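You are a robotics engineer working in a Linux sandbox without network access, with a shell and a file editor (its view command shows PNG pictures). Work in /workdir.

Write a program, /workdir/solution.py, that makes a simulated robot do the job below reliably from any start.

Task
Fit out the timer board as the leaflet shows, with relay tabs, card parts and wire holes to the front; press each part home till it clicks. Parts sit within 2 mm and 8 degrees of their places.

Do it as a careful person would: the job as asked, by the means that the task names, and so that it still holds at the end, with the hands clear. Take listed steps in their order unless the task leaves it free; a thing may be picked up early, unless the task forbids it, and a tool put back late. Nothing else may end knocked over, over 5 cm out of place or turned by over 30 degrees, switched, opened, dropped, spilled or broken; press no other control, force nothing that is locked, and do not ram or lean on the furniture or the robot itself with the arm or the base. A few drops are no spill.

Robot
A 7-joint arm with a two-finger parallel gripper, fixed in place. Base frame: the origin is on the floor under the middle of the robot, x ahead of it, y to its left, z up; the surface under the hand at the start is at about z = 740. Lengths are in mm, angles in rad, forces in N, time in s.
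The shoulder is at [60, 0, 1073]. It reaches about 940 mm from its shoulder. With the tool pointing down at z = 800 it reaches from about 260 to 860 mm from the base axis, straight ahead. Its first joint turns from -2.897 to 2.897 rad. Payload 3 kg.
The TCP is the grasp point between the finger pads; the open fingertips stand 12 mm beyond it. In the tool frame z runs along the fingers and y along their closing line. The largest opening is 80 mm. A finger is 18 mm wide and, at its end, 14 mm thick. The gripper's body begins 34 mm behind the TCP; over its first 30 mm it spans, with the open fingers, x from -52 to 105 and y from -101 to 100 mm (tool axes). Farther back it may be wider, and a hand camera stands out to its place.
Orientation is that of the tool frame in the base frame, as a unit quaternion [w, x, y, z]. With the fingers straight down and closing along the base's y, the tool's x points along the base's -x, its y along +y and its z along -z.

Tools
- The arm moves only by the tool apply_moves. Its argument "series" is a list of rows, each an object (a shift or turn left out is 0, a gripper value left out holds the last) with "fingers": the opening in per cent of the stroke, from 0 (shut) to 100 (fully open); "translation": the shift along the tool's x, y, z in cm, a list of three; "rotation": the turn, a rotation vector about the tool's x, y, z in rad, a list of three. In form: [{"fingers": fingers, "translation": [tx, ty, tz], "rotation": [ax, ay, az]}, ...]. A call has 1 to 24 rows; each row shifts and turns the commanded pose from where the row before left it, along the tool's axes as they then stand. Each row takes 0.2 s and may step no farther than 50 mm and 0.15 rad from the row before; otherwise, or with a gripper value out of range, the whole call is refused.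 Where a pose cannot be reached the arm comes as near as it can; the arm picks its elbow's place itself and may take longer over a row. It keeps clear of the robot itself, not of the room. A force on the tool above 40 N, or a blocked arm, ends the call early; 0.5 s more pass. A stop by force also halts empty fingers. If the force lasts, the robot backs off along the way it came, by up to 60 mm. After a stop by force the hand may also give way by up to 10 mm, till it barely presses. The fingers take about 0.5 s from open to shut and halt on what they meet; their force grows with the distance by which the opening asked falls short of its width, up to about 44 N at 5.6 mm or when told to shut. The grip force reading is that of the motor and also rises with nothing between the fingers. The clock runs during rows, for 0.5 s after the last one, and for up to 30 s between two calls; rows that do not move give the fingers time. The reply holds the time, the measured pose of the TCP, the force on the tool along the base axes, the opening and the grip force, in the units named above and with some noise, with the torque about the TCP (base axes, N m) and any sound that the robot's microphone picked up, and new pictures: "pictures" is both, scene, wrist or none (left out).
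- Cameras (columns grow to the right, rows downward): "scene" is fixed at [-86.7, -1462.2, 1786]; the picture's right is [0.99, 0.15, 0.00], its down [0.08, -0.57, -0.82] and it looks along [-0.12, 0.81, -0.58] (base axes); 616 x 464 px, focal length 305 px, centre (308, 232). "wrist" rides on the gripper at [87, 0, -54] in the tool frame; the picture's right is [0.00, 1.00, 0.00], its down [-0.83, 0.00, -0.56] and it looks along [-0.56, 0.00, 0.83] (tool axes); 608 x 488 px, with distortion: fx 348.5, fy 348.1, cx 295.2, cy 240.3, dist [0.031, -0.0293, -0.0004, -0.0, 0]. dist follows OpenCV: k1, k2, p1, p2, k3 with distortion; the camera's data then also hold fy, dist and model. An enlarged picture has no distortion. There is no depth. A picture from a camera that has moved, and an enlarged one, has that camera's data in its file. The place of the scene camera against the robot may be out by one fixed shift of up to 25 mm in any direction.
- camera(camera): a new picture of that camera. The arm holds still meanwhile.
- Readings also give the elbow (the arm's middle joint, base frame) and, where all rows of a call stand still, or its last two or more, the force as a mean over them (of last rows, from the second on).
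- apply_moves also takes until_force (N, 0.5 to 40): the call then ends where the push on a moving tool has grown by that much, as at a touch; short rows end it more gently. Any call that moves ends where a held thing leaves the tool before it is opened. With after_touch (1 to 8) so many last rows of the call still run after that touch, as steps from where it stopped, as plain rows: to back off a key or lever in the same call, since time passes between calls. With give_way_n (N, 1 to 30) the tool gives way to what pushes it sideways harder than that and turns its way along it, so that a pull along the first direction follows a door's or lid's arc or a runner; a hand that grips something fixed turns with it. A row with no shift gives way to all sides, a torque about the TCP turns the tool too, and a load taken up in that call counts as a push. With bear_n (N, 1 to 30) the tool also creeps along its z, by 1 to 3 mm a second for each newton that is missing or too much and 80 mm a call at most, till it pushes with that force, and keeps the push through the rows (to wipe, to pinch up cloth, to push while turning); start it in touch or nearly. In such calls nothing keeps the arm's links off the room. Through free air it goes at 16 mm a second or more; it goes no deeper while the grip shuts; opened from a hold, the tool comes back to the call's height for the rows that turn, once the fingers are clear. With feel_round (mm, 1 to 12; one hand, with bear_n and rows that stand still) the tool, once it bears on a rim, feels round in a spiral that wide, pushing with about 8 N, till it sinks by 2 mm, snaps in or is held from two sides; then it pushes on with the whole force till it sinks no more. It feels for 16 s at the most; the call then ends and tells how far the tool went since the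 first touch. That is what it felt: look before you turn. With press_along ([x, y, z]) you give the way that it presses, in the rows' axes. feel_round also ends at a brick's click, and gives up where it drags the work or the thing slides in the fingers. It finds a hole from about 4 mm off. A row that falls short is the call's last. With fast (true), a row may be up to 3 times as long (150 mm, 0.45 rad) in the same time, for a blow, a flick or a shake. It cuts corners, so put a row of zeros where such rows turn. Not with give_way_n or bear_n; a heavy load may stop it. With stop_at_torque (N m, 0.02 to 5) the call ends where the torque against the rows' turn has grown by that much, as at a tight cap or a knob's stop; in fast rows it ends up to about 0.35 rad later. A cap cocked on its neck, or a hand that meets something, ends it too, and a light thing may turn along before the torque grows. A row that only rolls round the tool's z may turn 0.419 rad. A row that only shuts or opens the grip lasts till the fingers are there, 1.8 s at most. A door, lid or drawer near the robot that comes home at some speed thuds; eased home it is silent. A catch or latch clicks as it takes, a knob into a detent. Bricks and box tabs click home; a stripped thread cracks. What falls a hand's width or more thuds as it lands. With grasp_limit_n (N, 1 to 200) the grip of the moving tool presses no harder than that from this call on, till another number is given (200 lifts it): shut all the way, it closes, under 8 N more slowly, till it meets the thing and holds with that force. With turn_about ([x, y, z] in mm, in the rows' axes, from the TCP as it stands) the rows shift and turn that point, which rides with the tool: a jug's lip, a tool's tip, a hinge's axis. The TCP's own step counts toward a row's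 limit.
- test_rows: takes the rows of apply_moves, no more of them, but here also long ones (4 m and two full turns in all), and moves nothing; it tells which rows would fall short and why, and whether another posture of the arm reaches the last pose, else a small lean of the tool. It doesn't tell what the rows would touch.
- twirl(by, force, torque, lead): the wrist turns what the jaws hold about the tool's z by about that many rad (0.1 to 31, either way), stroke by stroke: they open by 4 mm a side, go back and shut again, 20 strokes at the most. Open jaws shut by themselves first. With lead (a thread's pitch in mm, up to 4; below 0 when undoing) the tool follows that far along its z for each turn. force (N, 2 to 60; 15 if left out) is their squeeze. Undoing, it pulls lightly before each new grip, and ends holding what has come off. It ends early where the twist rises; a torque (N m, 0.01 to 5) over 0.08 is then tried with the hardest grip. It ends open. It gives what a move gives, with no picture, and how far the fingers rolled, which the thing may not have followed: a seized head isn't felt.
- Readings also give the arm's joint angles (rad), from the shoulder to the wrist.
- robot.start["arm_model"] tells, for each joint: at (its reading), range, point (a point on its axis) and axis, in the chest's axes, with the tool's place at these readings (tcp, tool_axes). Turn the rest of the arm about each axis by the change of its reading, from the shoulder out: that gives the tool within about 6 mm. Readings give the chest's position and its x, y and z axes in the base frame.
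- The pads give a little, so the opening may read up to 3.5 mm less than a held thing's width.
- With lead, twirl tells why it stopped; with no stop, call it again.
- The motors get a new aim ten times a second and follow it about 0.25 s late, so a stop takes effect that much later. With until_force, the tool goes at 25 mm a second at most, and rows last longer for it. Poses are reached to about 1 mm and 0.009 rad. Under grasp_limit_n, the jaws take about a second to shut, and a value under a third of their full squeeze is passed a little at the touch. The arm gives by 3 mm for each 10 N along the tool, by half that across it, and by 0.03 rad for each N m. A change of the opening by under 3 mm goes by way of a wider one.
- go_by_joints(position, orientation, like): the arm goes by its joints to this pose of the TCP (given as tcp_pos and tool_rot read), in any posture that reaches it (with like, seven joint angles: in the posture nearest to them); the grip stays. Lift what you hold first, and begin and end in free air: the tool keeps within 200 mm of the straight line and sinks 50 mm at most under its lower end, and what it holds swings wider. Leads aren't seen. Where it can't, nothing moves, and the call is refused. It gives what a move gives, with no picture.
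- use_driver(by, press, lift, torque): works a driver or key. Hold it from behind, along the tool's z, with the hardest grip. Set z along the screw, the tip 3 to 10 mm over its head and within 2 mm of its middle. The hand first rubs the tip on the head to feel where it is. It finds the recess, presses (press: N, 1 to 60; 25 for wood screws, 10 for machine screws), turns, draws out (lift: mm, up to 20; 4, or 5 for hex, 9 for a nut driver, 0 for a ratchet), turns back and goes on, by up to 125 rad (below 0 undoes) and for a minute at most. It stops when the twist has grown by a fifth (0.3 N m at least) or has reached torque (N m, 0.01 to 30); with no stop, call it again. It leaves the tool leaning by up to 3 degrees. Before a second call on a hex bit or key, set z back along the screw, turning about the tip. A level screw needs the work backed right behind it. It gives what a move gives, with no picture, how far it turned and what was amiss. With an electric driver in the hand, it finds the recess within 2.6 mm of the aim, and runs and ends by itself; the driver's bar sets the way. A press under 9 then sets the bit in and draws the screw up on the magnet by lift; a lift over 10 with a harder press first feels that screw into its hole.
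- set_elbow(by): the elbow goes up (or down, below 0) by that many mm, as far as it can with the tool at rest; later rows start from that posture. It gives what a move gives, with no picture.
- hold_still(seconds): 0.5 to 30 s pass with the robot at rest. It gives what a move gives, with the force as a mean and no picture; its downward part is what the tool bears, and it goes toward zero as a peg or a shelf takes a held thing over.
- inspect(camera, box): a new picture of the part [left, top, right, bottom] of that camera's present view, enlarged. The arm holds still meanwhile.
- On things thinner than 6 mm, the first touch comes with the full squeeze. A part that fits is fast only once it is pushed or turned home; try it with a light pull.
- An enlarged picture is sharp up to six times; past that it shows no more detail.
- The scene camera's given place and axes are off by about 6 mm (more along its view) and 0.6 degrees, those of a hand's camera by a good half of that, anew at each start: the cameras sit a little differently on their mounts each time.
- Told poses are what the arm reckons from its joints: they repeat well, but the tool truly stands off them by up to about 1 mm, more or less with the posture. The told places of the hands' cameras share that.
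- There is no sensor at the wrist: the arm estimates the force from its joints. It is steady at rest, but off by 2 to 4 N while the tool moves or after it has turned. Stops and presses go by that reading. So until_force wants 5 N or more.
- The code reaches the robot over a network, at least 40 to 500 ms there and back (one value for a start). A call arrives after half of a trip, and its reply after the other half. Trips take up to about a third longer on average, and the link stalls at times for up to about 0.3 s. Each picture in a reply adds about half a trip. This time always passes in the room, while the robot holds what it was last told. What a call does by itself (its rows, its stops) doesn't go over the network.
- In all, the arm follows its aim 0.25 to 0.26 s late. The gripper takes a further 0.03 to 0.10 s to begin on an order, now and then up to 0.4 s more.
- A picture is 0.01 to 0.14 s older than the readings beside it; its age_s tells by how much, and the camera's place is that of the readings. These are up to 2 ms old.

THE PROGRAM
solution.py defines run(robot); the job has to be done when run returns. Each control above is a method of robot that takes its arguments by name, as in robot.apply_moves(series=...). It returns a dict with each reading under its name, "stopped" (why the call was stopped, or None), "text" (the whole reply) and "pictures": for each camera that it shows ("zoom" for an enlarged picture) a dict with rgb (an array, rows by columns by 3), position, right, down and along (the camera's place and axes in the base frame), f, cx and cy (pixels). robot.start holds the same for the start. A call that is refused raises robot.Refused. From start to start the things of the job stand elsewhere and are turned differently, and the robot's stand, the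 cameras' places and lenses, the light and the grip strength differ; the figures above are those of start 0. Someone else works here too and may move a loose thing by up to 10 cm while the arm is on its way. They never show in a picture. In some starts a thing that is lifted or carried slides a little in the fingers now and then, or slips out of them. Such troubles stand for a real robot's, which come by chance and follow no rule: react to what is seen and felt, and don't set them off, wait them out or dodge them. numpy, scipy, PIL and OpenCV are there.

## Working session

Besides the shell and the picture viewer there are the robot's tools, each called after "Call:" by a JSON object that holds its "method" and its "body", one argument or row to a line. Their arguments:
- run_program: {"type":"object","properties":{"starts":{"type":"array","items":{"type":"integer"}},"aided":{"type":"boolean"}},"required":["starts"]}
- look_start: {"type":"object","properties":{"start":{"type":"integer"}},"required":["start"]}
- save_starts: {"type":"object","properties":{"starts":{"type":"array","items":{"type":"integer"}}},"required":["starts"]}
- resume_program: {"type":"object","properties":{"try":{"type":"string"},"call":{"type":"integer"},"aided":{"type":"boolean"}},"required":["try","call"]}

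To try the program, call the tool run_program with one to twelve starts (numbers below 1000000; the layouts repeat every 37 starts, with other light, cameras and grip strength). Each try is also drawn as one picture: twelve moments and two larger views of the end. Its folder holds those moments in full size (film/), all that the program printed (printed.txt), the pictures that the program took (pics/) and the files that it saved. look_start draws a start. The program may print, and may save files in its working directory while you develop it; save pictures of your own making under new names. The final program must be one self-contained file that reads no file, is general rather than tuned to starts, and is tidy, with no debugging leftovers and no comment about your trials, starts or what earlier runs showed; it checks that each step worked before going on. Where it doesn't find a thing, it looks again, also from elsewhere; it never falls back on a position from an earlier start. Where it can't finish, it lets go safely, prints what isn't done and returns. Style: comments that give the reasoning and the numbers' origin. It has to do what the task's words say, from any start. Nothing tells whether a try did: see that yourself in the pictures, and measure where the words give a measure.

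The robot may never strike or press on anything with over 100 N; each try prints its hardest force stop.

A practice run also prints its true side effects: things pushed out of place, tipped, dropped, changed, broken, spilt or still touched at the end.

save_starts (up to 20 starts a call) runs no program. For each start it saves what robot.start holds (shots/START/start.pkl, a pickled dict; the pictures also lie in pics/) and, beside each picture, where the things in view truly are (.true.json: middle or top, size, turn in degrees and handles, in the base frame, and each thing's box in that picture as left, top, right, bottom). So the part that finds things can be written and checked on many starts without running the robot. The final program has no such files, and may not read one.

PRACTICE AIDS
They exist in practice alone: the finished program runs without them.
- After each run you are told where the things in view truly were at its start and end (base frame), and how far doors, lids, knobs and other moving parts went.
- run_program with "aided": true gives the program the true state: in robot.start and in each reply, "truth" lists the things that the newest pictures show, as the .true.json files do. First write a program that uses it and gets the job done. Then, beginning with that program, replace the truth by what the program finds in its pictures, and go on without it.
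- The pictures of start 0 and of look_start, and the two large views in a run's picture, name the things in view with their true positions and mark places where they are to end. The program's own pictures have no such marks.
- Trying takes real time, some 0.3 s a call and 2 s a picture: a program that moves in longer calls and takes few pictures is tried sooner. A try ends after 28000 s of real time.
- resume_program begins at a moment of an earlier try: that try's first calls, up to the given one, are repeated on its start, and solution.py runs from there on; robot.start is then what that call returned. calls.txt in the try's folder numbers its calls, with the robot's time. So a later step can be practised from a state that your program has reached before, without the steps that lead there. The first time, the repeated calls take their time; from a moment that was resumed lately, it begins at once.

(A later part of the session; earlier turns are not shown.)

```bash
cd /workdir && cat src/60_scene.py
```

```text
# ---------------------------------------------------------------------------------------------
# The scene: what is where, moving through it, and finding the parts in it
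# ---------------------------------------------------------------------------------------------
# The six ways to rest on a face, upright first.
ATTITUDES = [turn(np.pi / 2 * axis) for axis in (0 * X, X, -X, Y, -Y, 2 * X)]
RESTING = np.array([turn(yaw * Z) @ face for face in ATTITUDES for yaw in np.radians(np.arange(0, 360, 10))])
ASKEW = Rotation.random(3000, random_state=1).as_matrix()


class Part:
    def __init__(self, kind, frame):
        self.kind, self.frame = kind, frame
        self.seated, self.stays_free = False, False

    @property
    def solids(self):
        return moved(self.kind.solids, self.frame)

    @property
    def middle(self):
        return carry(self.frame, self.kind.middle)


def levelled(kind, frame):
    """Of a round part's equal poses, the one whose y axis is level."""
    if kind.round_about is None:
        return frame
    axis = frame[:3, :3] @ kind.round_about
    across = np.cross(Z, axis)
    if norm(across) < 0.05:
        return frame
    spin = swing(frame[:3, 1], across * np.sign(across @ frame[:3, 1] or 1))
    return turned_about(carry(frame, kind.middle), spin) @ frame


def refine(shots, kind, frame, spread, reaches, blockers):
    """Fit a part's pose, from a guess and how far off (three shifts, three turns) that may be."""
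    centred, back = frame @ pose(kind.middle), pose(-kind.middle)
    values, share = fit(shots, kind.solids, lambda v, _: nudged(centred, v) @ back, spread, reaches, blockers)
    return share, nudged(centred, values) @ back


def markings_seen(shots, kind, frame, blockers):
    """Votes for a pose by the markings on a part's front: for where one shows, against where not."""
    votes = 0
    for shot in shots:
        points, normals, tones = outline_points(shot, moved(kind.solids, frame), shot.fingers() + blockers)
        step = 0.8 * shot.scale(frame[:3, 3])
        columns, rows = np.int32((shot.project(points) + step * normals).clip(0, shot.size - 1)).T
        marked = np.char.startswith(tones, "not") & colour_mask(shot, kind.hue)[rows, columns]
        if marked.any():
            votes += np.sum(find_edges(shot, shot.rgb, points[marked], normals[marked], tones[marked], step)[1] - 0.3)
    return votes


def triangulate(shots, pixels):
    """The point nearest to one ray of each shot."""
    rays = [shot.rays(pixel) for shot, pixel in zip(shots, pixels)]
    across = [np.eye(3) - np.outer(ray, ray) / (ray @ ray) for ray in rays]
    return np.linalg.solve(sum(across), sum(a @ shot.eye for a, shot in zip(across, shots)))


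def silhouette_guesses(shots, patches, kinds, rotations, count):
    """The kinds and poses whose silhouettes reach as far as the patches do, in 16 directions."""
    centre = triangulate(shots, [patch.mean(0) for patch in patches])
    compass = np.array([(np.cos(a), np.sin(a)) for a in np.arange(16) * np.pi / 8])
    walls, heights = [], []             # planes through the eye that touch a patch
    for shot, patch in zip(shots, patches):
        reach = ((patch - shot.centre) @ compass.T).max(0) + 0.5
        normals = np.c_[compass, -reach / shot.f] @ shot.frame[:3, :3].T
        walls.append(normals / norm(normals, axis=1, keepdims=True))
        heights.append(walls[-1] @ (shot.eye - centre))
    walls, heights, guesses = np.vstack(walls), np.concatenate(heights), []
    for kind in kinds:
        corners = corners_of([solid for solid in kind.solids if solid.tone == kind.hue]) - kind.middle
        gaps = heights - np.array([(walls @ rotation @ corners.T).max(1) for rotation in rotations])
        weights = np.ones_like(gaps)
        for _ in range(4):              # reweighted, as glare or a neighbour may hide one side
            shifts = np.linalg.solve(np.einsum("rw,wi,wj->rij", weights, walls, walls),
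                                     ((weights * gaps) @ walls)[..., None])[..., 0]
            misses = gaps - shifts @ walls.T
            weights = 1 / (1 + misses ** 2)
        # Upright wins a tie; the ball in the dish can't show which way up the dish is.
        scores = np.log1p(misses ** 2).mean(1) + (10 if kind is DISH else 0.02) * (1 - rotations[:, 2, 2])
        guesses += [(score, kind, pose(centre + shift, rotation) @ pose(-kind.middle))
                    for score, shift, rotation in zip(scores, shifts, rotations)]
    chosen = []
    for _, kind, frame in sorted(guesses, key=first):
        axes = np.eye(3) if kind.round_about is None else kind.round_about
        if all(kind is not other or norm((frame - known)[:3, :3] @ axes) > 0.6 for other, known in chosen):
            chosen.append((kind, frame))
            if len(chosen) == count:
                break
    return chosen


class Scene:
    def __init__(self, arm):
        self.arm, self.parts = arm, []
        self.held, self.in_hand = None, None        # the part in the fingers, and its pose in the tool
        self.mishaps = []                           # tool poses at which something went wrong
        self.board, self.leaflet = find_board(arm), None

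    # -- what is where

    def solids(self, without=()):
        solids = moved(BOARD + FIXTURES + [BENCH], self.board)
        if self.leaflet is not None:
            solids.append(LEAFLET_STAND.moved(self.leaflet))
        for part in self.parts:
            if part is not self.held and part not in without:
                solids += part.solids
        return solids

    def obstacles(self, without=()):
        return Obstacles(self.solids(without))

    def around(self, point, without=()):
        """What may hide something near a point."""
        return self.obstacles(without).near(point, 70).solids

    def on_bench(self, point):
        x, y, _ = carry(inv(self.board), point)
        return BENCH_LEFT - 10 < x < BENCH_RIGHT + 10 and BENCH_FRONT - 10 < y < 280

    def loose(self, kind=None):
        """The parts of the kit, or of one kind, that aren't home yet."""
        return [part for part in self.parts if part.kind.hold and not part.seated and kind in (None, part.kind)]

    def is_stuck(self, part):
        """Whether a part is a pin with its stem through the board itself."""
        x, y, z = carry(inv(self.board), part.frame[:3, 3])
        return part.kind is PIN and abs(x) < 117 and abs(y) < 77 and z < BOARD_TOP - 6 and part.frame[2, 2] > 0.9

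    def missing(self, kind):
        return sum(step[0] is kind for step in STEPS) > sum(part.kind is kind for part in self.parts)

    # -- moving

    def travel(self, target, **options):
        """Up, across and down to a pose, as low as leaves room round the hand and its load."""
        arm, obstacles, bench = self.arm, self.obstacles(), self.board[2, 3]
        hand = HAND + finger_solids(round(max(arm.gap, options.get("opening", 0))))
        if self.held:
            hand = hand + moved(self.held.kind.solids, self.in_hand)
        corners = corners_of(hand)
        if abs(arm.reply["joint angles"][2]) > 0.55:        # the elbow has sagged to one side
            arm.take(arm.robot.set_elbow(by=200))

        def raised(tool, floor):
            return shifted(tool, max(bench + floor - carry(tool, corners)[:, 2].min(), 0) * Z)

        # 55 mm passes over any loose part, also one that has been moved since it was seen.
        for floor in (55, 85, 120, 160, 210, 280):
            path = [raised(tool, floor) for tool in [arm.aim] + arm.line(arm.aim, target, 20)]
            height = max(tool[2, 3] for tool in path[1:-1] or path) if floor > 55 else 0
            ends = [shifted(tool, max(height - tool[2, 3], 0) * Z) for tool in (path[0], path[-1])]
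            if all(obstacles.clearance(hand, tool) > 10 and carry(tool, corners)[:, 2].min() > bench + 50
                   for tool in arm.line(*ends, 20)):
                break
        # Repeating a corner makes the arm pause there, where it would otherwise cut it.
        corners = [tool for end, goal in zip(ends, (arm.aim, target)) for tool in
                   ([end, end] if end[2, 3] > goal[2, 3] + 1 else [end])]
        arm.go(*corners, target, **options)

    def viewpoints(self, point, headings, pitches, distance):
        """For each heading that allows it, a pose with a free sight of a point."""
        obstacles = self.obstacles([part for part in self.parts if norm(part.middle - point) < 12])
        above = point + np.arange(4, 60, 2)[:, None] * Z
        sight = above[np.argmax(obstacles.room(above) > 1)]         # the point may lie in a socket
        for heading in headings:
            for pitch in pitches:
                tool = viewing_pose(point, heading, pitch, distance)
                joints = self.arm.posture(tool)
                if (joints is not None and self.arm.strain(joints) < 0.6
                        and obstacles.clearance(HAND + finger_solids(OPEN), tool) > 15
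                        and not obstacles.hide(carry(tool, CAMERA_ON_TOOL[:3, 3]), sight)):
                    yield heading, tool
                    break

    def look_at(self, spot, heading, pitch, distance):
        """A picture of a spot (board frame) from about a heading (from straight ahead), or None."""
        ahead = heading_of(self.board) + np.pi / 2
        for _, tool in self.viewpoints(carry(self.board, spot), ahead + heading + np.array([0, 0.3, -0.3]),
                                       pitch - np.array([0, 0.25, 0.5, 0.7]), distance):
            self.travel(tool, picture=True)
            return self.arm.shot
        return None

    # -- finding things

    def get_bearings(self):
        """Find the leaflet, calibrate the camera on the board, and find what lies about."""
        shots = self.survey(0)
        measure_colour_cast(self.arm.camera, shots, self.board)
        self.leaflet = find_leaflet(shots, self.board)
        close = [self.look_at((0, -5, 35), *view) for view in (
            (-1.3, 0.35, 230), (-0.7, -0.1, 220), (0, 0.5, 210), (0, -0.3, 230), (0.7, 0.1, 195), (1.5, 0.35, 230))]
        self.board = calibrate(self.arm.camera, shots + [shot for shot in close if shot], self.board)
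        self.leaflet = find_leaflet(shots, self.board)
        self.take_stock(shots)

    def survey(self, attempt):
        """Three pictures that cover the bench; each attempt sees it from another side."""
        y, heading, pitch = ((10, 0, 0.35), (-20, 1.3, 0.3), (60, 0, 0.1), (-20, -1.2, 0.3))[attempt % 4]
        shots = [self.look_at((x, y, 35), heading, pitch, 390) for x in (-270, 0, 270)]
        return [shot for shot in shots if shot]

    def printed_or_fingers(self, shot):
        """The mask of the fingers and the leaflet's pictures, which begin well above its foot."""
        return shot.cover(shot.fingers() + [LEAFLET.moved(self.leaflet @ pose((0, 12, 10)))], 3)

    def known(self, shot, hue):
        """The mask of all that is known to show a colour."""
        solids = [solid for part in self.parts if part.kind.hue == hue for solid in part.solids]
        if hue == "lime":
            solids += moved([box(*socket, poles * POLE + 3, 13, BOARD_TOP, RIM)
                             for poles, socket in enumerate(BLOCK_SOCKETS, 2)], self.board)
        hidden = self.printed_or_fingers(shot) | shot.cover(solids, int(2 + 1.5 * shot.scale(self.board[:3, 3])))
        if hue in ("orange", "yellow"):  # the board stands on brass pillars
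            hidden |= shot.cover([UNDER_BOARD.moved(self.board)]) & ~shot.cover([BOARD[0].moved(self.board)])
        return hidden

    def take_stock(self, shots):
        """Examine all that survey pictures show and the scene doesn't hold yet."""
        tried = []
        for shot, hue in itertools.product(shots, HUE_ANGLES):
            contacts = shot.cover(moved(BOARD[3:6], self.board))    # gold on green blurs to lime and yellow
            hidden = self.known(shot, hue) | contacts & (hue in ("lime", "yellow"))
            for patch in sorted(colour_patches(shot, hue, hidden), key=len, reverse=True):
                spot = shot.on_level(patch.mean(0), self.board[2, 3] + 22)
                explained = self.known(shot, hue)[patch[:, 1], patch[:, 0]].mean() > 0.5
                if (len(patch) / shot.scale(spot) ** 2 > 50 and self.on_bench(spot) and not explained
                        and shot.inside(patch, 2).all()
                        and not any(hue == other and norm(spot - place) < 20 for other, place in tried)):
                    tried.append((hue, spot))
                    self.examine(spot, [kind for kind in KINDS if kind.hue == hue])
        for kind in (FUSE, SINK):
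            for spot in self.metal_spots(shots, kind):
                if self.missing(kind) and all(norm(part.middle - spot) > 15 for part in self.parts):
                    self.examine(spot, [kind])

    def metal_spots(self, shots, kind):
        """Where a part without a colour may be: on plain faces, edges that nothing known explains."""
        if kind is FUSE:
            yield from carry(self.board, np.array(FUSE_NESTS) + kind.middle)
        if not self.missing(kind):
            return
        bench = box((BENCH_LEFT + BENCH_RIGHT) / 2, 40, BENCH_RIGHT - BENCH_LEFT - 16, -2 * BENCH_FRONT + 64, -1, 0)
        plates = [box(x, -15.5, 100, 180, 0, 5) for x in (RACK_X, TRAY_X)]
        faces = [box(x, -15.5, 90, 146, 4, 5) for x in (RACK_X, TRAY_X)]
        things = moved([solid for solid in BOARD[1:] + FIXTURES if solid.corners[:, 2].min() > 0], self.board)
        things += [solid for part in self.parts for solid in part.solids] + [LEAFLET_STAND.moved(self.leaflet)]
        peaks = []
        for shot in shots:
            def cover(solids, grow=0):
                return shot.cover(moved(solids, self.board), grow)
            rgb, scale = shot.rgb, shot.scale(self.board[:3, 3])
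            light = tone_of(rgb, "light")
            edges = (np.hypot(cv2.Sobel(light, -1, 1, 0), cv2.Sobel(light, -1, 0, 1)) / 0.25 - 0.4).clip(0, 1)
            plain = cover([bench]) & ~cover(plates + FIXTURES[:2], 5) | cover(faces)
            # The board has its print; there it is grey that stands out, though glare looks the same.
            odd = edges * plain + 0.3 * (tone_of(rgb, "green") < 0.06) * cover([box(0, 0, 220, 140, 19, 20)])
            odd = cv2.GaussianBlur(np.float32(odd * ~shot.cover(things + shot.fingers(), 5)), (0, 0),
                                   kind.size / 7 * scale)
            for row, column in np.argwhere((odd > 0.06) & (odd == cv2.dilate(odd, np.ones((25, 25))))):
                peaks.append((odd[row, column], shot.on_level((column, row), self.board[2, 3] + 15)))
        tried = []
        for _, spot in sorted(peaks, key=first, reverse=True):
            if len(tried) < 4 and all(norm(spot - other) > 30 for other in tried):
                tried.append(spot)
                yield spot

    def examine(self, spot, kinds):
        """Look closely at a spot from two sides, and add the part there to the scene."""
        hue, best, used = kinds[0].hue, (0, None, None), []
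        span = 50 + max(kind.size for kind in kinds) * 0.9
        now = heading_and_lean(self.arm.aim)[0]
        headings = sorted(np.arange(16) * np.pi / 8, key=lambda heading: abs(wrap(heading - now)))
        views, shots, patches = list(self.viewpoints(spot, headings, (0.1, -0.2, 0.4, -0.4), 210)), [], []
        for _ in range(4):
            heading = next((h for h, _ in views if all(abs(wrap(h - other)) > 1.1 for other in used[-1:])
                            and all(abs(wrap(h - other)) > 0.5 for other in used)), None)
            if heading is None:
                break
            used.append(heading)
            self.travel(dict(views)[heading])
            shot = self.arm.zoom(spot, span)
            if hue:
                near = [patch for patch in colour_patches(shot, hue, self.known(shot, hue))
                        if len(patch) / shot.scale(spot) ** 2 > 35]
                if not near and not shots and len(used) > 1:
                    break
                if not near:
                    continue
                patches.append(min(near, key=lambda patch: norm(patch.mean(0) - shot.project(spot))))
            shots.append(shot)
            if len(shots) > 1:
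                best = max(best, self.recognise(shots[-2:], patches[-2:], spot, kinds), key=first)
                if best[0] > 0.62 or best[0] < 0.3 and not hue:
                    break
        share, kind, frame = best
        if share < 0.45:
            return None
        part = Part(kind, levelled(kind, frame))
        if self.is_stuck(part):             # the board holds it upright, its head flat on it
            x, y, _ = carry(inv(self.board) @ frame, PIN.hold[3] * Z)
            part.frame = self.board @ pose((x, y, STUCK_FOOT))
        self.parts = [other for other in self.parts if other.seated or norm(other.middle - part.middle) > 8]
        self.parts.append(part)
        return part

    def recognise(self, shots, patches, spot, kinds):
        """The best match to two close pictures: its share of outline found, its kind and its pose."""
        blockers, best = self.around(spot), (0, None, None)
        supports = Obstacles(blockers)

        def match(kind, frame, spread, reaches):
            share, frame = refine(shots, kind, frame, spread, reaches, blockers)
            corners = carry(frame, kind.corners)
            amiss = max(supports.room(corners).min(), self.board[2, 3] - corners[:, 2].min())
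            share *= 2 if kind is DISH else 1                       # the ball's gloss blurs half its outline
            share -= 0.3 * np.clip((amiss - 2) / 3, 0, 1)           # afloat, or sunk in the bench
            return share - 0.04 * (1 - frame[2, 2]) * (kind is not FUSE), kind, frame

        for rotations in (RESTING, ASKEW):
            if patches:
                guesses = silhouette_guesses(shots, patches, kinds, rotations, 8)
            else:
                guesses = self.outline_guesses(shots, spot, kinds[0], rotations is ASKEW)
            rough = [match(kind, frame, [2, 2, 2, 0.15, 0.15, 0.15], (2.5, 1.2, 0.6)) for kind, frame in guesses]
            fine = [match(kind, frame, [1, 1, 1, 0.1, 0.1, 0.1], (1, 0.6, 0.4, 0.4))
                    for _, kind, frame in sorted(rough, key=first, reverse=True)[:3]]
            best = max(best, *fine, key=first)
            if best[0] > 0.62:
                break
        share, kind, frame = best
        if kind is None or len(kind.twins) > 1:
            return best
        # The outline is the same from behind: the markings tell which way the part faces.
        _, _, turned = match(kind, frame @ pose(rotation=turn(np.pi * Z)), [1, 1, 1, 0.1, 0.1, 0.1], (0.6, 0.4, 0.4))
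        return share, kind, max(frame, turned, key=lambda way: markings_seen(shots, kind, way, blockers))

    def outline_guesses(self, shots, spot, kind, askew):
        """Poses that match a metal part's outlines, at the heights that it may rest on."""
        found, others = [], [solid for part in self.parts for solid in part.solids]
        masks = [~shot.cover(shot.fingers() + others, 4)
                 & shot.cover([turned_piece([(-10, kind.size + 25), (10, kind.size + 25)]).moved(pose(spot))])
                 for shot in shots]
        for level in ((15, 20, 25, 30) if askew else (0, 5, 10)):
            grid = grid_around(pose((*spot[:2], self.board[2, 3] + level)), kind.size + 40, kind.size + 40, 0.8)
            found += match_outlines(shots, masks, flat_outlines(kind.solids), grid, np.radians(np.arange(0, 180, 4)))
        return [(kind, frame) for _, frame in found]
```

```bash
cd /workdir && cat src/70_plan.py
```

```text
# ---------------------------------------------------------------------------------------------
# Planning how to hold a part. All sockets leave room only for fingers in front of and behind the
# part. Where it can't be taken that way, or doesn't stand upright, it is first set down elsewhere.
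# ---------------------------------------------------------------------------------------------
PLAY = 6.0                              # how much wider than the part the fingers open
STEEPEST = np.radians(61)               # the hand's lean at which it meets the bench
REGRASP = 2.5                           # the cost of setting a part down; an easy grasp costs about 0.5
SHALLOW = 2.0                           # a grip that costs more has only some 2 mm of the part


class Grip:
    """A way to hold a part: the tool's pose in the part's frame, and the width between the pads.

    In a `rough` grip the pads meet no faces squarely, so the part may turn as they close.
    """

    def __init__(self, tool, width, cost=0.0, rough=False):
        self.tool, self.width, self.cost, self.rough = tool, width, cost, rough
        self.opening = width + PLAY


@functools.cache
def grips_of(kind, every):
    """The usual grips (from above, across the depth), or every one. Those turned alike are adjacent."""
    quarters = (0,) if kind.round_about is not None else (0, 1, 2, 3) if every else (0, 2)
    # The fingertips pass the middle of the piece held by 12 mm less `back`: the deeper, the safer.
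    # Off the pads' middle, a grip gets past a neighbour, or keeps a leaning hand off the bench.
    asides = (0, -1.2, 1.2, -2.5, 2.5, -5, 5, -7.5, 7.5) if every else (0,)
    backs = (6, 8, 9.5, 10.5, 12, 14, 15.5) if every else (6, 8, 9.5)
    shifts = np.array([(aside, 0, -back) for aside in asides for back in backs])
    costs = 0.03 * (shifts[:, 0] ** 2 + (shifts[:, 2] + 6) ** 2)
    grips, itself, steps = [], Obstacles(kind.solids), np.linspace(-0.5, 0.5, 11)
    for quarter, pitch in itertools.product(quarters, range(-180, 180, 5) if every else range(-30, 31, 10)):
        rotation, width = tool_rotation(quarter * np.pi / 2, np.radians(pitch)), kind.hold[1 - quarter % 2]
        centred = pose(kind.hold[3] * Z, rotation)
        clear = itself.clearance(HAND + finger_solids(width + PLAY), centred, shifts) > 1
        # Some of the face (of a round part: of its line of contact) must lie 1.5 mm inside the pad.
        along = np.cross(Z, rotation[:, 1]) * kind.hold[quarter % 2] * (kind is not PIN)
        face = np.array([u * along + v * kind.hold[2] * Z for u in steps for v in steps]) @ rotation
        pinched = np.any(np.all(abs(face - shifts[:, None] - 2.5 * Z) < (7.6, 1, 8.1), 2), 1)
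        grips += [Grip(centred @ pose(shift), width, cost)
                  for shift, cost in zip(shifts[clear & pinched], costs[clear & pinched])]
    return grips


def rough_grips(part):
    """Pinches of a part as it lies, from any heading, with the pads upright."""
    centre, itself = carry(part.frame, part.kind.hold[3] * Z), Obstacles(part.solids)
    corners, grips = carry(part.frame, part.kind.corners) - centre, []
    for heading, pitch in itertools.product(np.radians(range(0, 360, 15)), np.radians(range(-50, 51, 10))):
        rotation = tool_rotation(heading, pitch)
        across = corners @ rotation[:, 1]
        width, skew = min(round(np.ptp(across)), OPEN - PLAY), np.arccos(abs(rotation[:, 1] @ part.frame[:3, :3]).max() - 1e-9)
        for back in (6, 9):
            tool = pose(centre + rotation @ (0, (across.max() + across.min()) / 2, -back), rotation)
            if itself.clearance(HAND + finger_solids(width + PLAY), tool) > 1:
                grips.append(Grip(inv(part.frame) @ tool, width, 2 * skew + 0.1 * (back - 6), rough=True))
    return grips


class Station:
    """A pose that a part rests in: each grip's cost there (inf: impossible), and the twin it is for.

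    Where the part can't be lifted at once, `routes` tells for a grip which way it is slid first.
    """

    def __init__(self, scene, obstacles, kind, frame, grips, twins=None):
        arm = scene.arm
        self.costs, self.frames = np.full(len(grips), np.inf), np.zeros((len(grips), 4, 4))
        self.routes = {}
        middle = carry(frame, kind.middle)
        by_fingers, by_hand = obstacles.near(middle, 75), obstacles.near(middle, 280)
        for _, group in itertools.groupby(range(len(grips)), key=lambda n: grips[n].tool[:3, :3].tobytes()):
            group = np.array(list(group))
            base = grips[group[0]]
            shifts = carry(inv(base.tool), [grips[number].tool[:3, 3] for number in group])
            for twin in kind.twins if twins is None else twins:
                tool = frame @ twin @ base.tool
                lean, roll = np.arccos(np.clip(-tool[2, 2], -1, 1)), abs(tool[2, 1])
                if lean > STEEPEST or roll > 0.55:
                    continue
                fingers = by_fingers.clearance(finger_solids(base.opening), tool, shifts)
                if fingers.max() < 0.4:
                    continue
                body = by_hand.clearance(HAND, tool, shifts)
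                costs = 1.2 * lean + 3 * roll + (1 - fingers / 3).clip(0) + 1.5 * (1 - body / 12).clip(0)
                costs[(fingers < 0.4) | (body < 2)] = np.inf
                joints = arm.posture(tool) if np.any(costs < self.costs[group]) else None
                if joints is not None and obstacles.room(arm.forearm(joints)).min() > 62:
                    eye = carry(tool, CAMERA_ON_TOOL[:3, 3]) + 25 * Z
                    costs += arm.strain(joints) + 0.6 * by_fingers.hide(eye, middle + 4 * Z)
                    costs += sum(norm((tool - mishap)[:3] * (1, 1, 1, 0.02)) < 0.5 for mishap in scene.mishaps)
                    better = costs < self.costs[group]
                    self.costs[group[better]], self.frames[group[better]] = costs[better], frame @ twin


def route_off_board(obstacles, board, pin, tool):
    """The roomiest short way to slide a pin past the board's edge, held by an upright tool.

    `pin` and `tool` are in the board's frame. Returns the effort (mm) and the shifts on the way.
    """
    xs, ys = pin[0] + np.arange(-250, 251), pin[1] + np.arange(-170, 171)
    xs, ys = xs[abs(xs) < 130], ys[abs(ys) < 90]            # ends where the head is well past the edge
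    boxes = np.array([(corners.min(0), corners.max(0)) for corners in
                      (carry(inv(board), solid.corners) for solid in obstacles.solids)])

    def room(offset, half, above):
        """Round a rectangle that rides with the pin, to all that stands higher than a level."""
        low, high = boxes[boxes[:, 1, 2] > above, :, :2].transpose(1, 2, 0)
        dx, dy = (np.maximum(low[k] - at[:, None] - offset[k], at[:, None] + offset[k] - high[k]) - half[k]
                  for k, at in enumerate((xs, ys)))
        return np.hypot(dx.clip(0), dy.clip(0)[:, None]).min(2).ravel()

    shifts = np.stack(np.broadcast_arrays(xs - pin[0], ys[:, None] - pin[1], 0), -1).reshape(-1, 3)
    away = norm(shifts, axis=1)
    head = room((0, 0), (0, 0), BOARD_TOP + 0.5) - 6.5 + (2 - 0.3 * away).clip(0)       # it may start in touch
    pads = room(tool[:2, 3] - pin[:2], abs(tool[:2, :2]) @ (9, 21.2), tool[2, 3] - 12.4)
    free = np.minimum(head, pads)
    effort = np.where(free > 0.3, 1 + 6 / (free + 0.5) ** 2, np.inf)
    steps = {1: 1, len(xs): 1, len(xs) - 1: 2 ** 0.5, len(xs) + 1: 2 ** 0.5}
    graph = sparse.diags([length * (effort[k:] + effort[:-k]) / 2 for k, length in steps.items()], list(steps))
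    efforts, before = dijkstra(graph, directed=False, indices=away.argmin(), return_predecessors=True)
    rim = np.flatnonzero(np.pad(np.zeros((len(ys) - 2, len(xs) - 2)), 1, constant_values=1))
    cells = [rim[efforts[rim].argmin()]]
    while before[cells[-1]] >= 0:
        cells.append(before[cells[-1]])
    return efforts[cells[0]], shifts[cells[::-1]]


def sliding_station(scene, obstacles, pin, grips):
    """The station of a stuck pin. A pull of 28 N doesn't lift it, but it slides along the board.

    The lanes between the sockets run along the board's axes, so the fingers are held along those.
    """
    station, ways = Station(scene, obstacles, PIN, pin.frame, grips, twins=[]), []
    upright = [number for number, grip in enumerate(grips) if grip.tool[2, 2] < -0.999]
    spot = carry(inv(scene.board), pin.frame[:3, 3])
    for quarter in range(4):
        frame = scene.board @ pose(spot, turn(quarter * np.pi / 2 * Z))
        costs = Station(scene, obstacles, PIN, frame, [grips[number] for number in upright], [np.eye(4)]).costs
        ways += [(cost + grips[number].cost, number, frame) for cost, number in zip(costs, upright) if cost < np.inf]
    best = np.inf
    for cost, number, frame in sorted(ways, key=first):
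        if cost + 0.7 > best:
            break
        grip, tool = grips[number], frame @ grips[number].tool
        effort, shifts = route_off_board(obstacles, scene.board, spot, inv(scene.board) @ tool)
        shifts = shifts @ scene.board[:3, :3].T
        if (cost + effort / 100 < best and scene.arm.posture(shifted(tool, shifts[-1])) is not None
                and obstacles.clearance(HAND + finger_solids(grip.width), tool, shifts @ tool[:3, :3]).min() > 0):
            best = cost + effort / 100
            station.costs[number], station.frames[number] = best - grip.cost, frame
            station.routes[number] = tool[:3, 3] + shifts
    return station


def taking_station(scene, obstacles, part, grips):
    if scene.is_stuck(part):
        return sliding_station(scene, obstacles, part, grips)
    return Station(scene, obstacles, part.kind, part.frame, grips)


def free_spots(scene, obstacles, count):
    """The roomiest spots of the bench within easy reach, well apart."""
    grid = np.array([(x, y, 0) for x in range(BENCH_LEFT + 55, BENCH_RIGHT - 54, 10)
                     for y in range(BENCH_FRONT + 50, 70, 10)], float)
    spots = carry(scene.board, grid)
    standing = Obstacles([solid for solid in obstacles.solids if solid.corners[:, 2].max() > spots[0, 2] + 1])
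    room = standing.room(spots + 4 * Z)
    merit = np.where(room > 30, room.clip(0, 60) - 0.1 * (abs(norm(spots[:, :2], axis=1) - 600) - 100).clip(0), 0)
    chosen = []
    while len(chosen) < count and merit.max() > 0:
        chosen.append(grid[merit.argmax()])
        merit[norm(spots - spots[merit.argmax()], axis=1) < 110] = 0
    return chosen


def resting_places(scene, obstacles, part, attitude):
    """Free poses that a part can be left in."""
    kind, yaws = part.kind, [turn(quarter * np.pi / 2 * Z) for quarter in range(4)]
    nests = {PIN: PIN_NESTS, RED_CARD: CARD_NESTS, PURPLE_CARD: CARD_NESTS, FUSE: FUSE_NESTS}.get(kind)
    if attitude == "as it is":
        rotations = [yaw @ (inv(scene.board) @ part.frame)[:3, :3] for yaw in yaws]
    elif nests and attitude == "upright":
        # A pin is let go with a good half of its stem in the holder, and drops the rest of the way.
        frames = [scene.board @ pose(nest + 4 * Z * (kind is PIN), yaw)
                  for nest in nests for yaw in (yaws[::2] if kind.round_about is None else yaws[:1])]
        return [frame for frame in frames if all(norm(other.middle - carry(frame, kind.middle)) > 15
                                                 for other in scene.parts if other is not part)]
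    elif nests and kind is not PIN:
        return []
    else:
        # A lying part has its top to the left or right, as the free strips of the bench run that way.
        tips = {"upright": (0,), "lying": (-np.pi / 2, np.pi / 2), "upside down": (np.pi,)}[attitude]
        rotations = [turn(tip * Y) @ yaw for tip in tips for yaw in (yaws[:1] if kind is PIN else yaws)]
    return [scene.board @ pose(spot - rotation @ kind.middle * (1, 1, 0) - (kind.corners @ rotation[2]).min() * Z,
                               rotation) for spot in free_spots(scene, obstacles, 2) for rotation in rotations]


class Move:
    """Take a part from a station with one of the grips, and leave it at `end` (`final`: its seat)."""

    def __init__(self, part, grips, number, station, end, final=False):
        self.part, self.grip, self.end, self.final = part, grips[number], end, final
        self.start, self.route = station.frames[number], station.routes.get(number)


def plan(scene, part, goal, ignored=()):
    """The first move of the cheapest way to bring a part to its seat, or None."""
    kind, obstacles = part.kind, scene.obstacles([part, *ignored])
    for every in (False, True):
        grips = grips_of(kind, every)
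        start, end = taking_station(scene, obstacles, part, grips), Station(scene, obstacles, kind, goal, grips)
        own = np.array([grip.cost for grip in grips])
        pressing = end.costs + own + 3 * (own - 0.6).clip(0)        # only a firm grip bears the push
        if (start.costs + pressing).min() < 1.5 + REGRASP:
            break
    if np.isinf(start.costs.min()) or np.isinf(end.costs.min()):
        return None
    # Backwards from the goal: what it costs, with the part held in each grip, to finish by a station.
    to_finish, obstacles = [(end, pressing)], scene.obstacles([part])
    for attitude in ("upright", "lying", "upside down"):
        cheapest = min((start.costs + costs).min() for _, costs in to_finish)
        if cheapest < (1.5 + REGRASP if attitude == "upright" else np.inf):
            break
        onward = np.min([costs for _, costs in to_finish], 0)
        for frame in resting_places(scene, obstacles, part, attitude):
            station = Station(scene, obstacles, kind, frame, grips)
            to_finish.append((station, own + station.costs + REGRASP + (station.costs + onward).min()))
    station, costs = min(to_finish, key=lambda way: (start.costs + way[1]).min())
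    best = (start.costs + costs).argmin()
    if np.isinf(start.costs[best] + costs[best]):
        return None
    return Move(part, grips, best, start, station.frames[best], station is end)


def cheapest_rest(scene, part, grips, start_costs=0):
    """The cheapest of some grips to leave a part somewhere free with: its number and the pose there."""
    obstacles, rough = scene.obstacles([part]), grips[0].rough
    for attitude in ("as it is",) if rough else ("upright", "lying", "upside down"):
        stations = [Station(scene, obstacles, part.kind, frame, grips, [np.eye(4)] if rough else None)
                    for frame in resting_places(scene, obstacles, part, attitude)]
        costs = np.array([station.costs + start_costs for station in stations])
        if np.isfinite(costs).any():
            station, number = np.unravel_index(costs.argmin(), costs.shape)
            return number, stations[station].frames[number]
    return None, None


def plan_aside(scene, part, rough=False):
    """A move that takes a part into the open, or None."""
    obstacles = scene.obstacles([part])
    if rough and not scene.is_stuck(part):
        grips = rough_grips(part)
        start = Station(scene, obstacles, part.kind, part.frame, grips, [np.eye(4)])
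    else:
        grips = grips_of(part.kind, True)
        start = taking_station(scene, obstacles, part, grips)
    if np.isinf(start.costs.min()):
        return None
    number, end = cheapest_rest(scene, part, grips, start.costs + [grip.cost for grip in grips])
    return None if end is None else Move(part, grips, number, start, end)


def plan_clearing(scene, part, goal):
    """A move that takes away a neighbour which keeps a part from its seat, or None."""
    others = [other for other in scene.loose() if other is not part]
    move = plan(scene, part, goal, others)
    if move is None:
        return None
    hand = HAND + finger_solids(move.grip.opening) + moved(part.kind.solids, inv(move.grip.tool))
    rooms = {other: min(Obstacles(other.solids).clearance(hand, frame @ move.grip.tool)
                        for frame in (move.start, move.end)) for other in others}
    moves = (plan_aside(scene, other, rough) for rough in (False, True)
             for other in sorted(rooms, key=rooms.get) if rooms[other] < 2)
    return next(filter(None, moves), None)


def taking_cost(scene, obstacles, part):
    for every in (False, True):
        grips = grips_of(part.kind, every)
        cost = (taking_station(scene, obstacles, part, grips).costs + [grip.cost for grip in grips]).min()
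        if cost < 2:
            break
    return cost


def plan_ahead(scene, steps):
    """A move that brings out a part which those fitted before it would wall in, or None."""
    kinds = [kind for kind, _ in steps]
    for part in scene.loose():
        if part.kind in kinds[1:] and not part.stays_free and not scene.is_stuck(part):
            earlier = steps[:len(kinds) - 1 - kinds[::-1].index(part.kind)]
            gone = [other for other in scene.loose() if other is part or other.kind in dict(earlier)]
            fitted = [solid for kind, seat in earlier for solid in moved(kind.solids, scene.board @ pose(seat))]
            later = taking_cost(scene, Obstacles(scene.solids(gone) + fitted), part)
            now = taking_cost(scene, scene.obstacles([part]), part) if later > 2 else later
            part.stays_free = later < min(now + 0.7, np.inf)
            move = None if part.stays_free else plan_aside(scene, part)
            if move:
                return move
    return None
```

```bash
cd /workdir && ./py dev/calls.py 017_start5 384 392; cat dev/calls.py; ls runs/017_start5 runs/017_start5/film; grep -n '!!' runs/017_start{10,13,22,15}/trace.txt
```

```text
384 apply 1  [264.8 129.7  39.9] F [ 1.8  3.9 -2.6] gap 38.3  
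385 apply 1  [264.9 129.9  40.4] F [ 1.8  3.5 -2.9] gap 38.3  
386 apply 1  [264.9 129.9  40.3] F [ 1.8  3.6 -2.9] gap 38.3  
387 apply 8 {'until_force': 8} [264.8 129.   21. ] F [-0.8  1.1  0.7] gap 38.3  
388 apply 1  [264.8 129.2  22.4] F [-0.3  1.   2.9] gap 12.2  
389 apply 6 {'until_force': 25} [264.4 129.3  41.7] F [ 0.1  0.1 -0.5] gap 12.2  
390 apply 23  [-351.  -152.8   56.8] F [-1.7  0.1 -0.2] gap 0.0 thud stopped in row 23: the held thing left the tool; the commanded pose is
391 apply 1  [-351.7 -152.8   57.8] F [-1.3 -0.1  0.2] gap 39.9  
392 apply 24  [-280.6  -39.1  301.7] F [-1.3 -3.   0.1] gap 39.9  
exec(open('dev/load.py').read())
run,a,b=sys.argv[1],int(sys.argv[2]),int(sys.argv[3])
L=pickle.load(open(f'runs/{run}/log.pkl','rb')); B=pickle.load(open(f'runs/{run}/scene.pkl','rb'))['board']
np.set_printoptions(precision=1)
for i in range(a,min(b+1,len(L))):
    n,k,r=L[i]
    if 'tcp_pos' not in r or n in('inspect','camera'): print(i,n,r['tag']); continue
    print(i,n[:5],len(k.get('series',[])),{x:y for x,y in k.items() if x not in('series','pictures')} or '',carry(inv(B),r['tcp_pos']),'F',np.array(r['force'])@B[:3,:3],'gap',r['finger_gap'],r.get('heard') or '',(r['stopped'] or '')[:70])
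runs/017_start5:
calls.txt
film
film.png
hands.pkl
log.pkl
pics
printed.txt
scene.pkl
solution.py
trace.txt

runs/017_start5/film:
00_0s.png
01_22s.png
02_70s.png
03_99s.png
04_154s.png
05_204s.png
06_290s.png
07_369s.png
08_517s.png
09_641s.png
10_842s.png
11_907s.png
runs/017_start10/trace.txt:18:[76] !! heat sink: it isn't where it was
runs/017_start10/trace.txt:57:[279] !! yellow relay: the arm stopped on its way (stopped in row 18: the held thing left the tool; the commanded pose is now the measured one)
runs/017_start10/trace.txt:64:[321] !! yellow relay: the hand met something on its way down
runs/017_start10/trace.txt:91:[475] !! All parts are fitted.
runs/017_start13/trace.txt:59:[298] !! blue relay: the arm stopped on its way (stopped in row 11: the held thing left the tool; the commanded pose is now the measured one)
runs/017_start13/trace.txt:69:[368] !! blue relay: it met something as it was set down
runs/017_start13/trace.txt:71:[376] !! blue relay: it met something as it was set down
runs/017_start13/trace.txt:97:[521] !! All parts are fitted.
runs/017_start22/trace.txt:46:[226] !! blue relay: it didn't come up with the hand
runs/017_start22/trace.txt:65:[319] !! medium terminal block: it isn't where it was
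runs/017_start22/trace.txt:80:[408] !! All parts are fitted.
runs/017_start15/trace.txt:33:[165] !! GAVE UP the push pin couldn't be found, taken or pressed home
runs/017_start15/trace.txt:70:[379] !! GAVE UP the blue relay couldn't be found, taken or pressed home
runs/017_start15/trace.txt:74:[402] !! short terminal block: no click, 0.2 mm short
runs/017_start15/trace.txt:85:[458] !! All parts are fitted.
```

View /workdir/runs/017_start5/film.png

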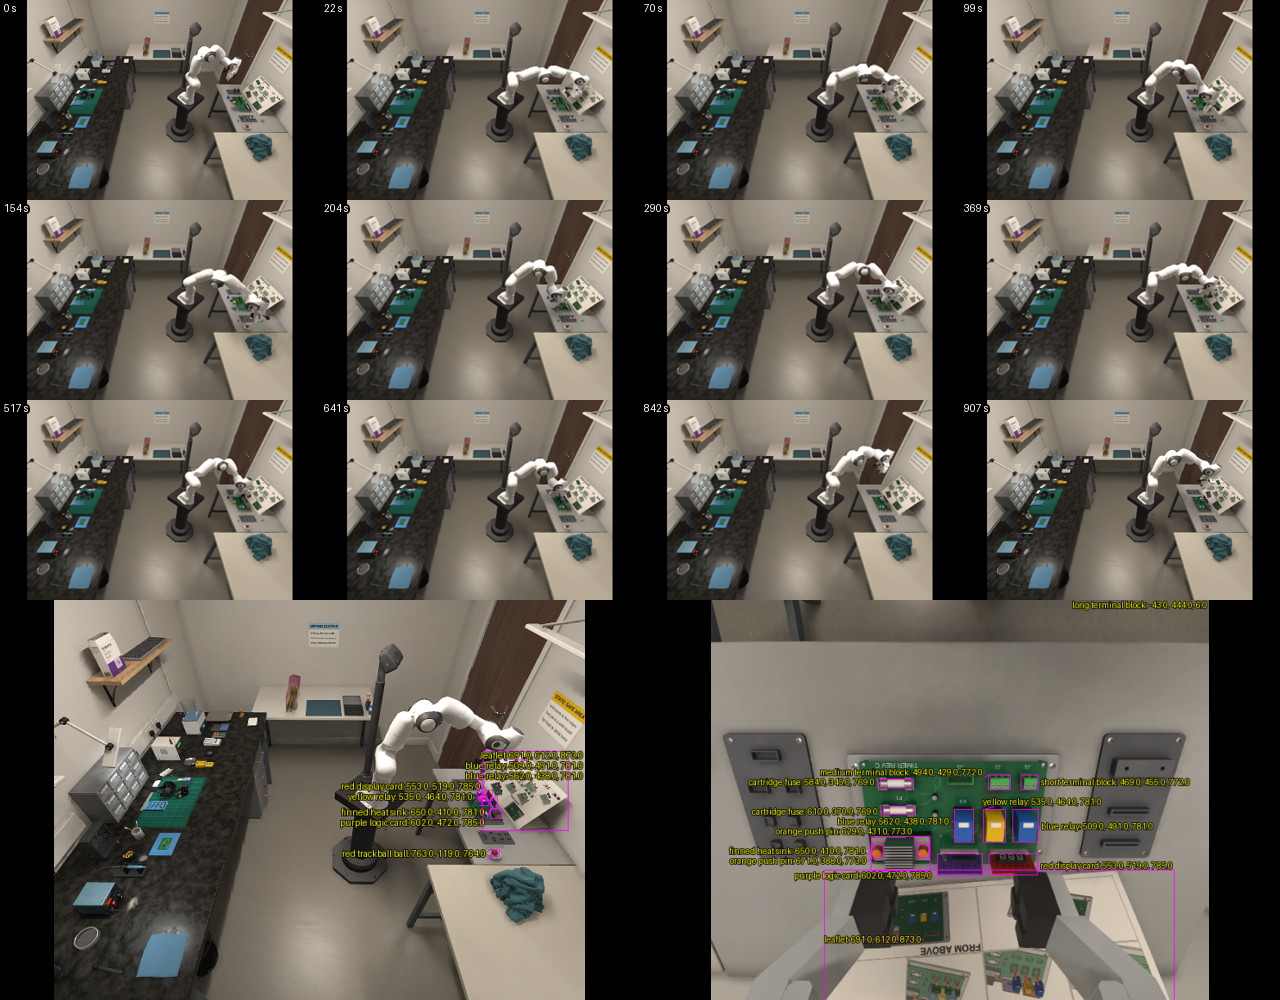

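```bash
cd /workdir && grep -n 'BENCH' src/20_models.py; sed -n 52,72p runs/017_start10/trace.txt; ./py dev/calls.py 017_start10 278 280; echo; sed -n 55,80p runs/017_start13/trace.txt; ./py dev/calls.py 017_start13 297 299;  ./py dev/calls.py 017_start2 252 255; echo;  sed -n 43,52p runs/017_start22/trace.txt; ./py dev/calls.py 017_start22 216 226; grep -l 'left the tool' runs/0*/printed.txt
```

```text
22:BENCH_LEFT, BENCH_RIGHT, BENCH_FRONT = -405, 400, -200
56:BENCH = box(0, 100, 1000, 620, -50, 0)
[256]   picked share 0.92 [-0.5 -0.1  0.3] gap 27.4 q [ 0.8  0.3  0.   2.5 -0.   0.3 -0.4]
[258]   in hand [0.6, 0.6, 0.61, 0.45] [ 0.5  0.3 -0.1] [ 0.2 -0.4 -0. ]
[265]   HOME board 0.63 [ 0.2 -0.4  0.2] pushes 1 dz 0.2 snap
[265] MOVE yellow relay own 0.0 final w 28 [ 0.  0. 35.] pick h 163 lean 1 put h 0 lean 0 cpu 0
[278]   picked share 0.89 [-0.  -0.2  0.2] gap 27.4 q [ 0.6  0.3  0.1  2.5 -0.2  0.3 -1.2]
[279] !! yellow relay: the arm stopped on its way (stopped in row 18: the held thing left the tool; the commanded pose is now the measured one)
[287] examine yellow [0.7] yellow relay [-38.5 -57.5  26.6] yaw 92 tilt 26
[291] examine lime [] NOTHING at [-47.7  41.1  22. ]
[296] examine lime [] NOTHING at [-91.7  39.9  22. ]
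[304] examine lime [0.0, 0.11, 0.0] NOTHING at [ -8.2 -69.9  22. ]
[304] MOVE yellow relay own 0.1 final w 28 [ 0.  0. 37.] pick h 94 lean 26 put h 0 lean 0 cpu 6
[321] examine yellow [0.58, 0.7] yellow relay [ -57.2 -124.7   14.1] yaw -93 tilt 90
[321] !! yellow relay: the hand met something on its way down
[333] examine lime [0.0] NOTHING at [-91.3  38.3  22. ]
[344] examine lime [0.0, 0.0] NOTHING at [-47.9  41.   22. ]
[344] MOVE yellow relay own 0.4 to [-350. -150.    0.] yaw -90 tilt 0 w 21.5 [-0.  -7.6 34.8] pick h 177 lean 30 put h -180 lean 60 cpu 7
[357]   picked share 0.78 [-0.5 -0.1  0. ] gap 21.0 q [ 0.5  0.4  0.1  2.4  0.9  0.6 -2.6]
[359]   in hand [0.85, 0.85, 0.85, 0.84] [0.2 0.3 0.2] [0.1 1.5 0.1]
[370] examine yellow [0.8] yellow relay [-351.3 -149.1   -0. ] yaw -91 tilt 1
[370] MOVE yellow relay own 0.0 final w 28 [ 0.  0. 35.] pick h 89 lean 1 put h -180 lean 0 cpu 0
[383]   picked share 0.84 [0.1 0.1 0.1] gap 27.4 q [ 1.2  0.4  0.1  2.3 -0.2  0.4  0.7]
278 apply 6 {'until_force': 25} [-27.  -97.8  54.8] F [-0.8  1.6 -0.9] gap 27.4  
279 apply 24  [-42.5 -40.1  89.3] F [-0.4  1.8  1.7] gap 0.0  stopped in row 18: the held thing left the tool; the commanded pose is
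280 apply 1  [-40.9 -40.3  89.2] F [1.4 2.7 0.9] gap 40.0  

[275]   in hand [0.68, 0.68, 0.52, 0.65] [ 0.2 -0.5 -0.3] [ 0.3 -0.6 -0.1]
[283]   HOME board 0.75 [-0.6  0.1  0.3] pushes 1 dz 0.4 snap
[283] MOVE blue relay own 0.0 final w 28 [ 0.  0. 35.] pick h 149 lean 0 put h -180 lean 0 cpu 0
[297]   picked share 0.96 [ 0.1  0.3 -0.2] gap 27.6 q [ 0.8  0.4 -0.1  2.3  0.1  0.4 -1.2]
[298] !! blue relay: the arm stopped on its way (stopped in row 11: the held thing left the tool; the commanded pose is now the measured one)
[306] examine blue [0.75] blue relay [ -21.6 -130.8    9.1] yaw -146 tilt 87
[315] examine lime [0.05, 0.04] NOTHING at [-47.5  36.9  22. ]
[325] examine lime [0.0, 0.0] NOTHING at [-47.2 -18.1  22. ]
[334] examine lime [0.09, 0.1] NOTHING at [-89.7  37.2  22. ]
[346] examine lime [0.07, 0.0] NOTHING at [-25.4 -25.2  22. ]
[346] MOVE blue relay own 0.1 to [-329.4  -80.    10.8] yaw 0 tilt 90 w 28 [ 8. -0. 29.] pick h 32 lean 3 put h -180 lean 0 cpu 29
[359]   picked share 0.84 [-0.3 -0.2  0.2] gap 27.6 q [ 0.8  0.6 -0.3  2.1  0.3  0.4  0.5]
[362]   in hand [0.59, 0.6, 0.6, 0.73] [ 0.1 -0.5 -0.9] [-0.1 -8.4  0.1]
[364]   in hand [0.74, 0.66, 0.74, 0.64] [ 0.  0. -0.] [-0.  -0.1 -0.1]
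[368] !! blue relay: it met something as it was set down
[370]   in hand [0.74, 0.65, 0.74, 0.66] [ 0.  0. -0.] [-0.1 -0.  -0.1]
[376] !! blue relay: it met something as it was set down
[384] examine blue [0.72] blue relay [-321.6  -79.9   10.2] yaw 130 tilt 90
[396] examine lime [0.0, 0.04] NOTHING at [-46.7  37.1  22. ]
[404] examine lime [0.0, 0.0] NOTHING at [-46.9 -18.1  22. ]
[408] examine orange [] NOTHING at [73.6 48.6 22. ]
[417] examine lime [0.07, 0.0, 0.0] NOTHING at [-26.  -24.9  22. ]
[417] MOVE blue relay own 0.7 to [-350.  -80.    0.] yaw -90 tilt 0 w 28 [-7.7  0.  36.3] pick h 180 lean 50 put h -90 lean 40 cpu 6
[427]   picked share 0.93 [ 0.4 -0.   0.1] gap 27.4 q [ 1.3  0.9 -0.   1.5 -0.7  1.3 -0.6]
[429]   in hand [0.8, 0.79, 0.81, 0.81] [ 1.3 -0.3  1.1] [-0.1  0.4  0.1]
[440] examine blue [0.62] blue relay [-349.9  -77.7   -0.2] yaw -90 tilt 1
297 apply 6 {'until_force': 25} [-106.8 -151.1   55. ] F [ 0.7 -1.3 -1.1] gap 27.6  
298 apply 11  [-11.4   2.9 108. ] F [ 0.2  0.9 -1.1] gap 0.0  stopped in row 11: the held thing left the tool; the commanded pose is
299 apply 1  [-11.6   2.4 109. ] F [-0.3  0.1  0.3] gap 40.0  
252 apply 1  [ -48.6 -160.    34.7] F [1.3 1.6 2.8] gap 27.3  
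253 apply 6 {'until_force': 25} [ -48.4 -159.9   54.3] F [-1.6 -2.6 -3.3] gap 27.3  
254 apply 9  [-19.8 -38.2  89.5] F [-2.5 -0.9 -1.3] gap 0.0  stopped in row 7: the held thing left the tool; the commanded pose is 
255 apply 1  [-20.1 -38.3  89.4] F [-2.8 -0.6 -1.8] gap 40.0  

[206]   HOME board 0.75 [-0.   0.1  0.1] pushes 1 dz 1.3 snap
[206] MOVE blue relay own 0.0 final w 28 [ 0.  0. 35.] pick h 161 lean 0 put h -180 lean 0 cpu 0
[226] examine blue [0.69] blue relay [-146.5  -41.     1.1] yaw -15 tilt 1
[226] !! blue relay: it didn't come up with the hand
[226] MOVE blue relay own 0.1 final w 28 [-2.7  0.  36.5] pick h 165 lean 19 put h -180 lean 20 cpu 0
[239]   picked share 0.86 [ 0.2 -0.  -0.4] gap 27.5 q [ 0.9  0.7  0.1  1.7 -0.5  0.9 -0.8]
[241]   in hand [0.98, 0.98, 0.98, 0.98] [ 0.1  0.  -0.2] [-0.1  0.3 -0.3]
[250]   HOME board 0.68 [0.2 0.1 0.2] pushes 1 dz 1.1 snap
[250] MOVE yellow relay own 0.0 final w 28 [ 0.  0. 35.] pick h 65 lean 0 put h 0 lean 0 cpu 0
[259]   picked share 0.92 [-0.   0.3  0. ] gap 27.5 q [ 0.6  0.4 -0.   2.3  0.   0.4  0.2]
216 apply 1  [-149.4  -50.2   35.3] F [0.  0.  0.7] gap 34.1  
217 apply 1  [-149.3  -50.1   35.3] F [0.2 0.4 0.1] gap 34.1  
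218 apply 1  [-149.3  -49.9   34.4] F [ 1.6  0.3 -0.9] gap 34.1  
219 apply 1  [-149.3  -50.1   34.2] F [ 1.6  0.1 -0.8] gap 27.5  
220 apply 6 {'until_force': 25} [-149.9  -49.9   54.7] F [-0.4 -0.6  0.8] gap 1.5  
221 apply 1  [-149.7  -49.9   54.5] F [-0.6 -0.6  0.1] gap 34.1  
222 apply 4  [-148.5  -49.3   84.4] F [-0.  -1.6  1.9] gap 34.1  
223 apply 5  [-131.9  -57.8  163.4] F [ 0.4 -0.2  1.7] gap 34.1  
224 inspect examine blue relay
225 apply 13  [-136.4  -36.   163.9] F [ 0.1 -1.   0.2] gap 34.1  
226 inspect examine blue relay
runs/011_start15/printed.txt
runs/012_start6/printed.txt
runs/013_start1/printed.txt
runs/017_start10/printed.txt
runs/017_start13/printed.txt
runs/017_start2/printed.txt
runs/017_start5/printed.txt
```

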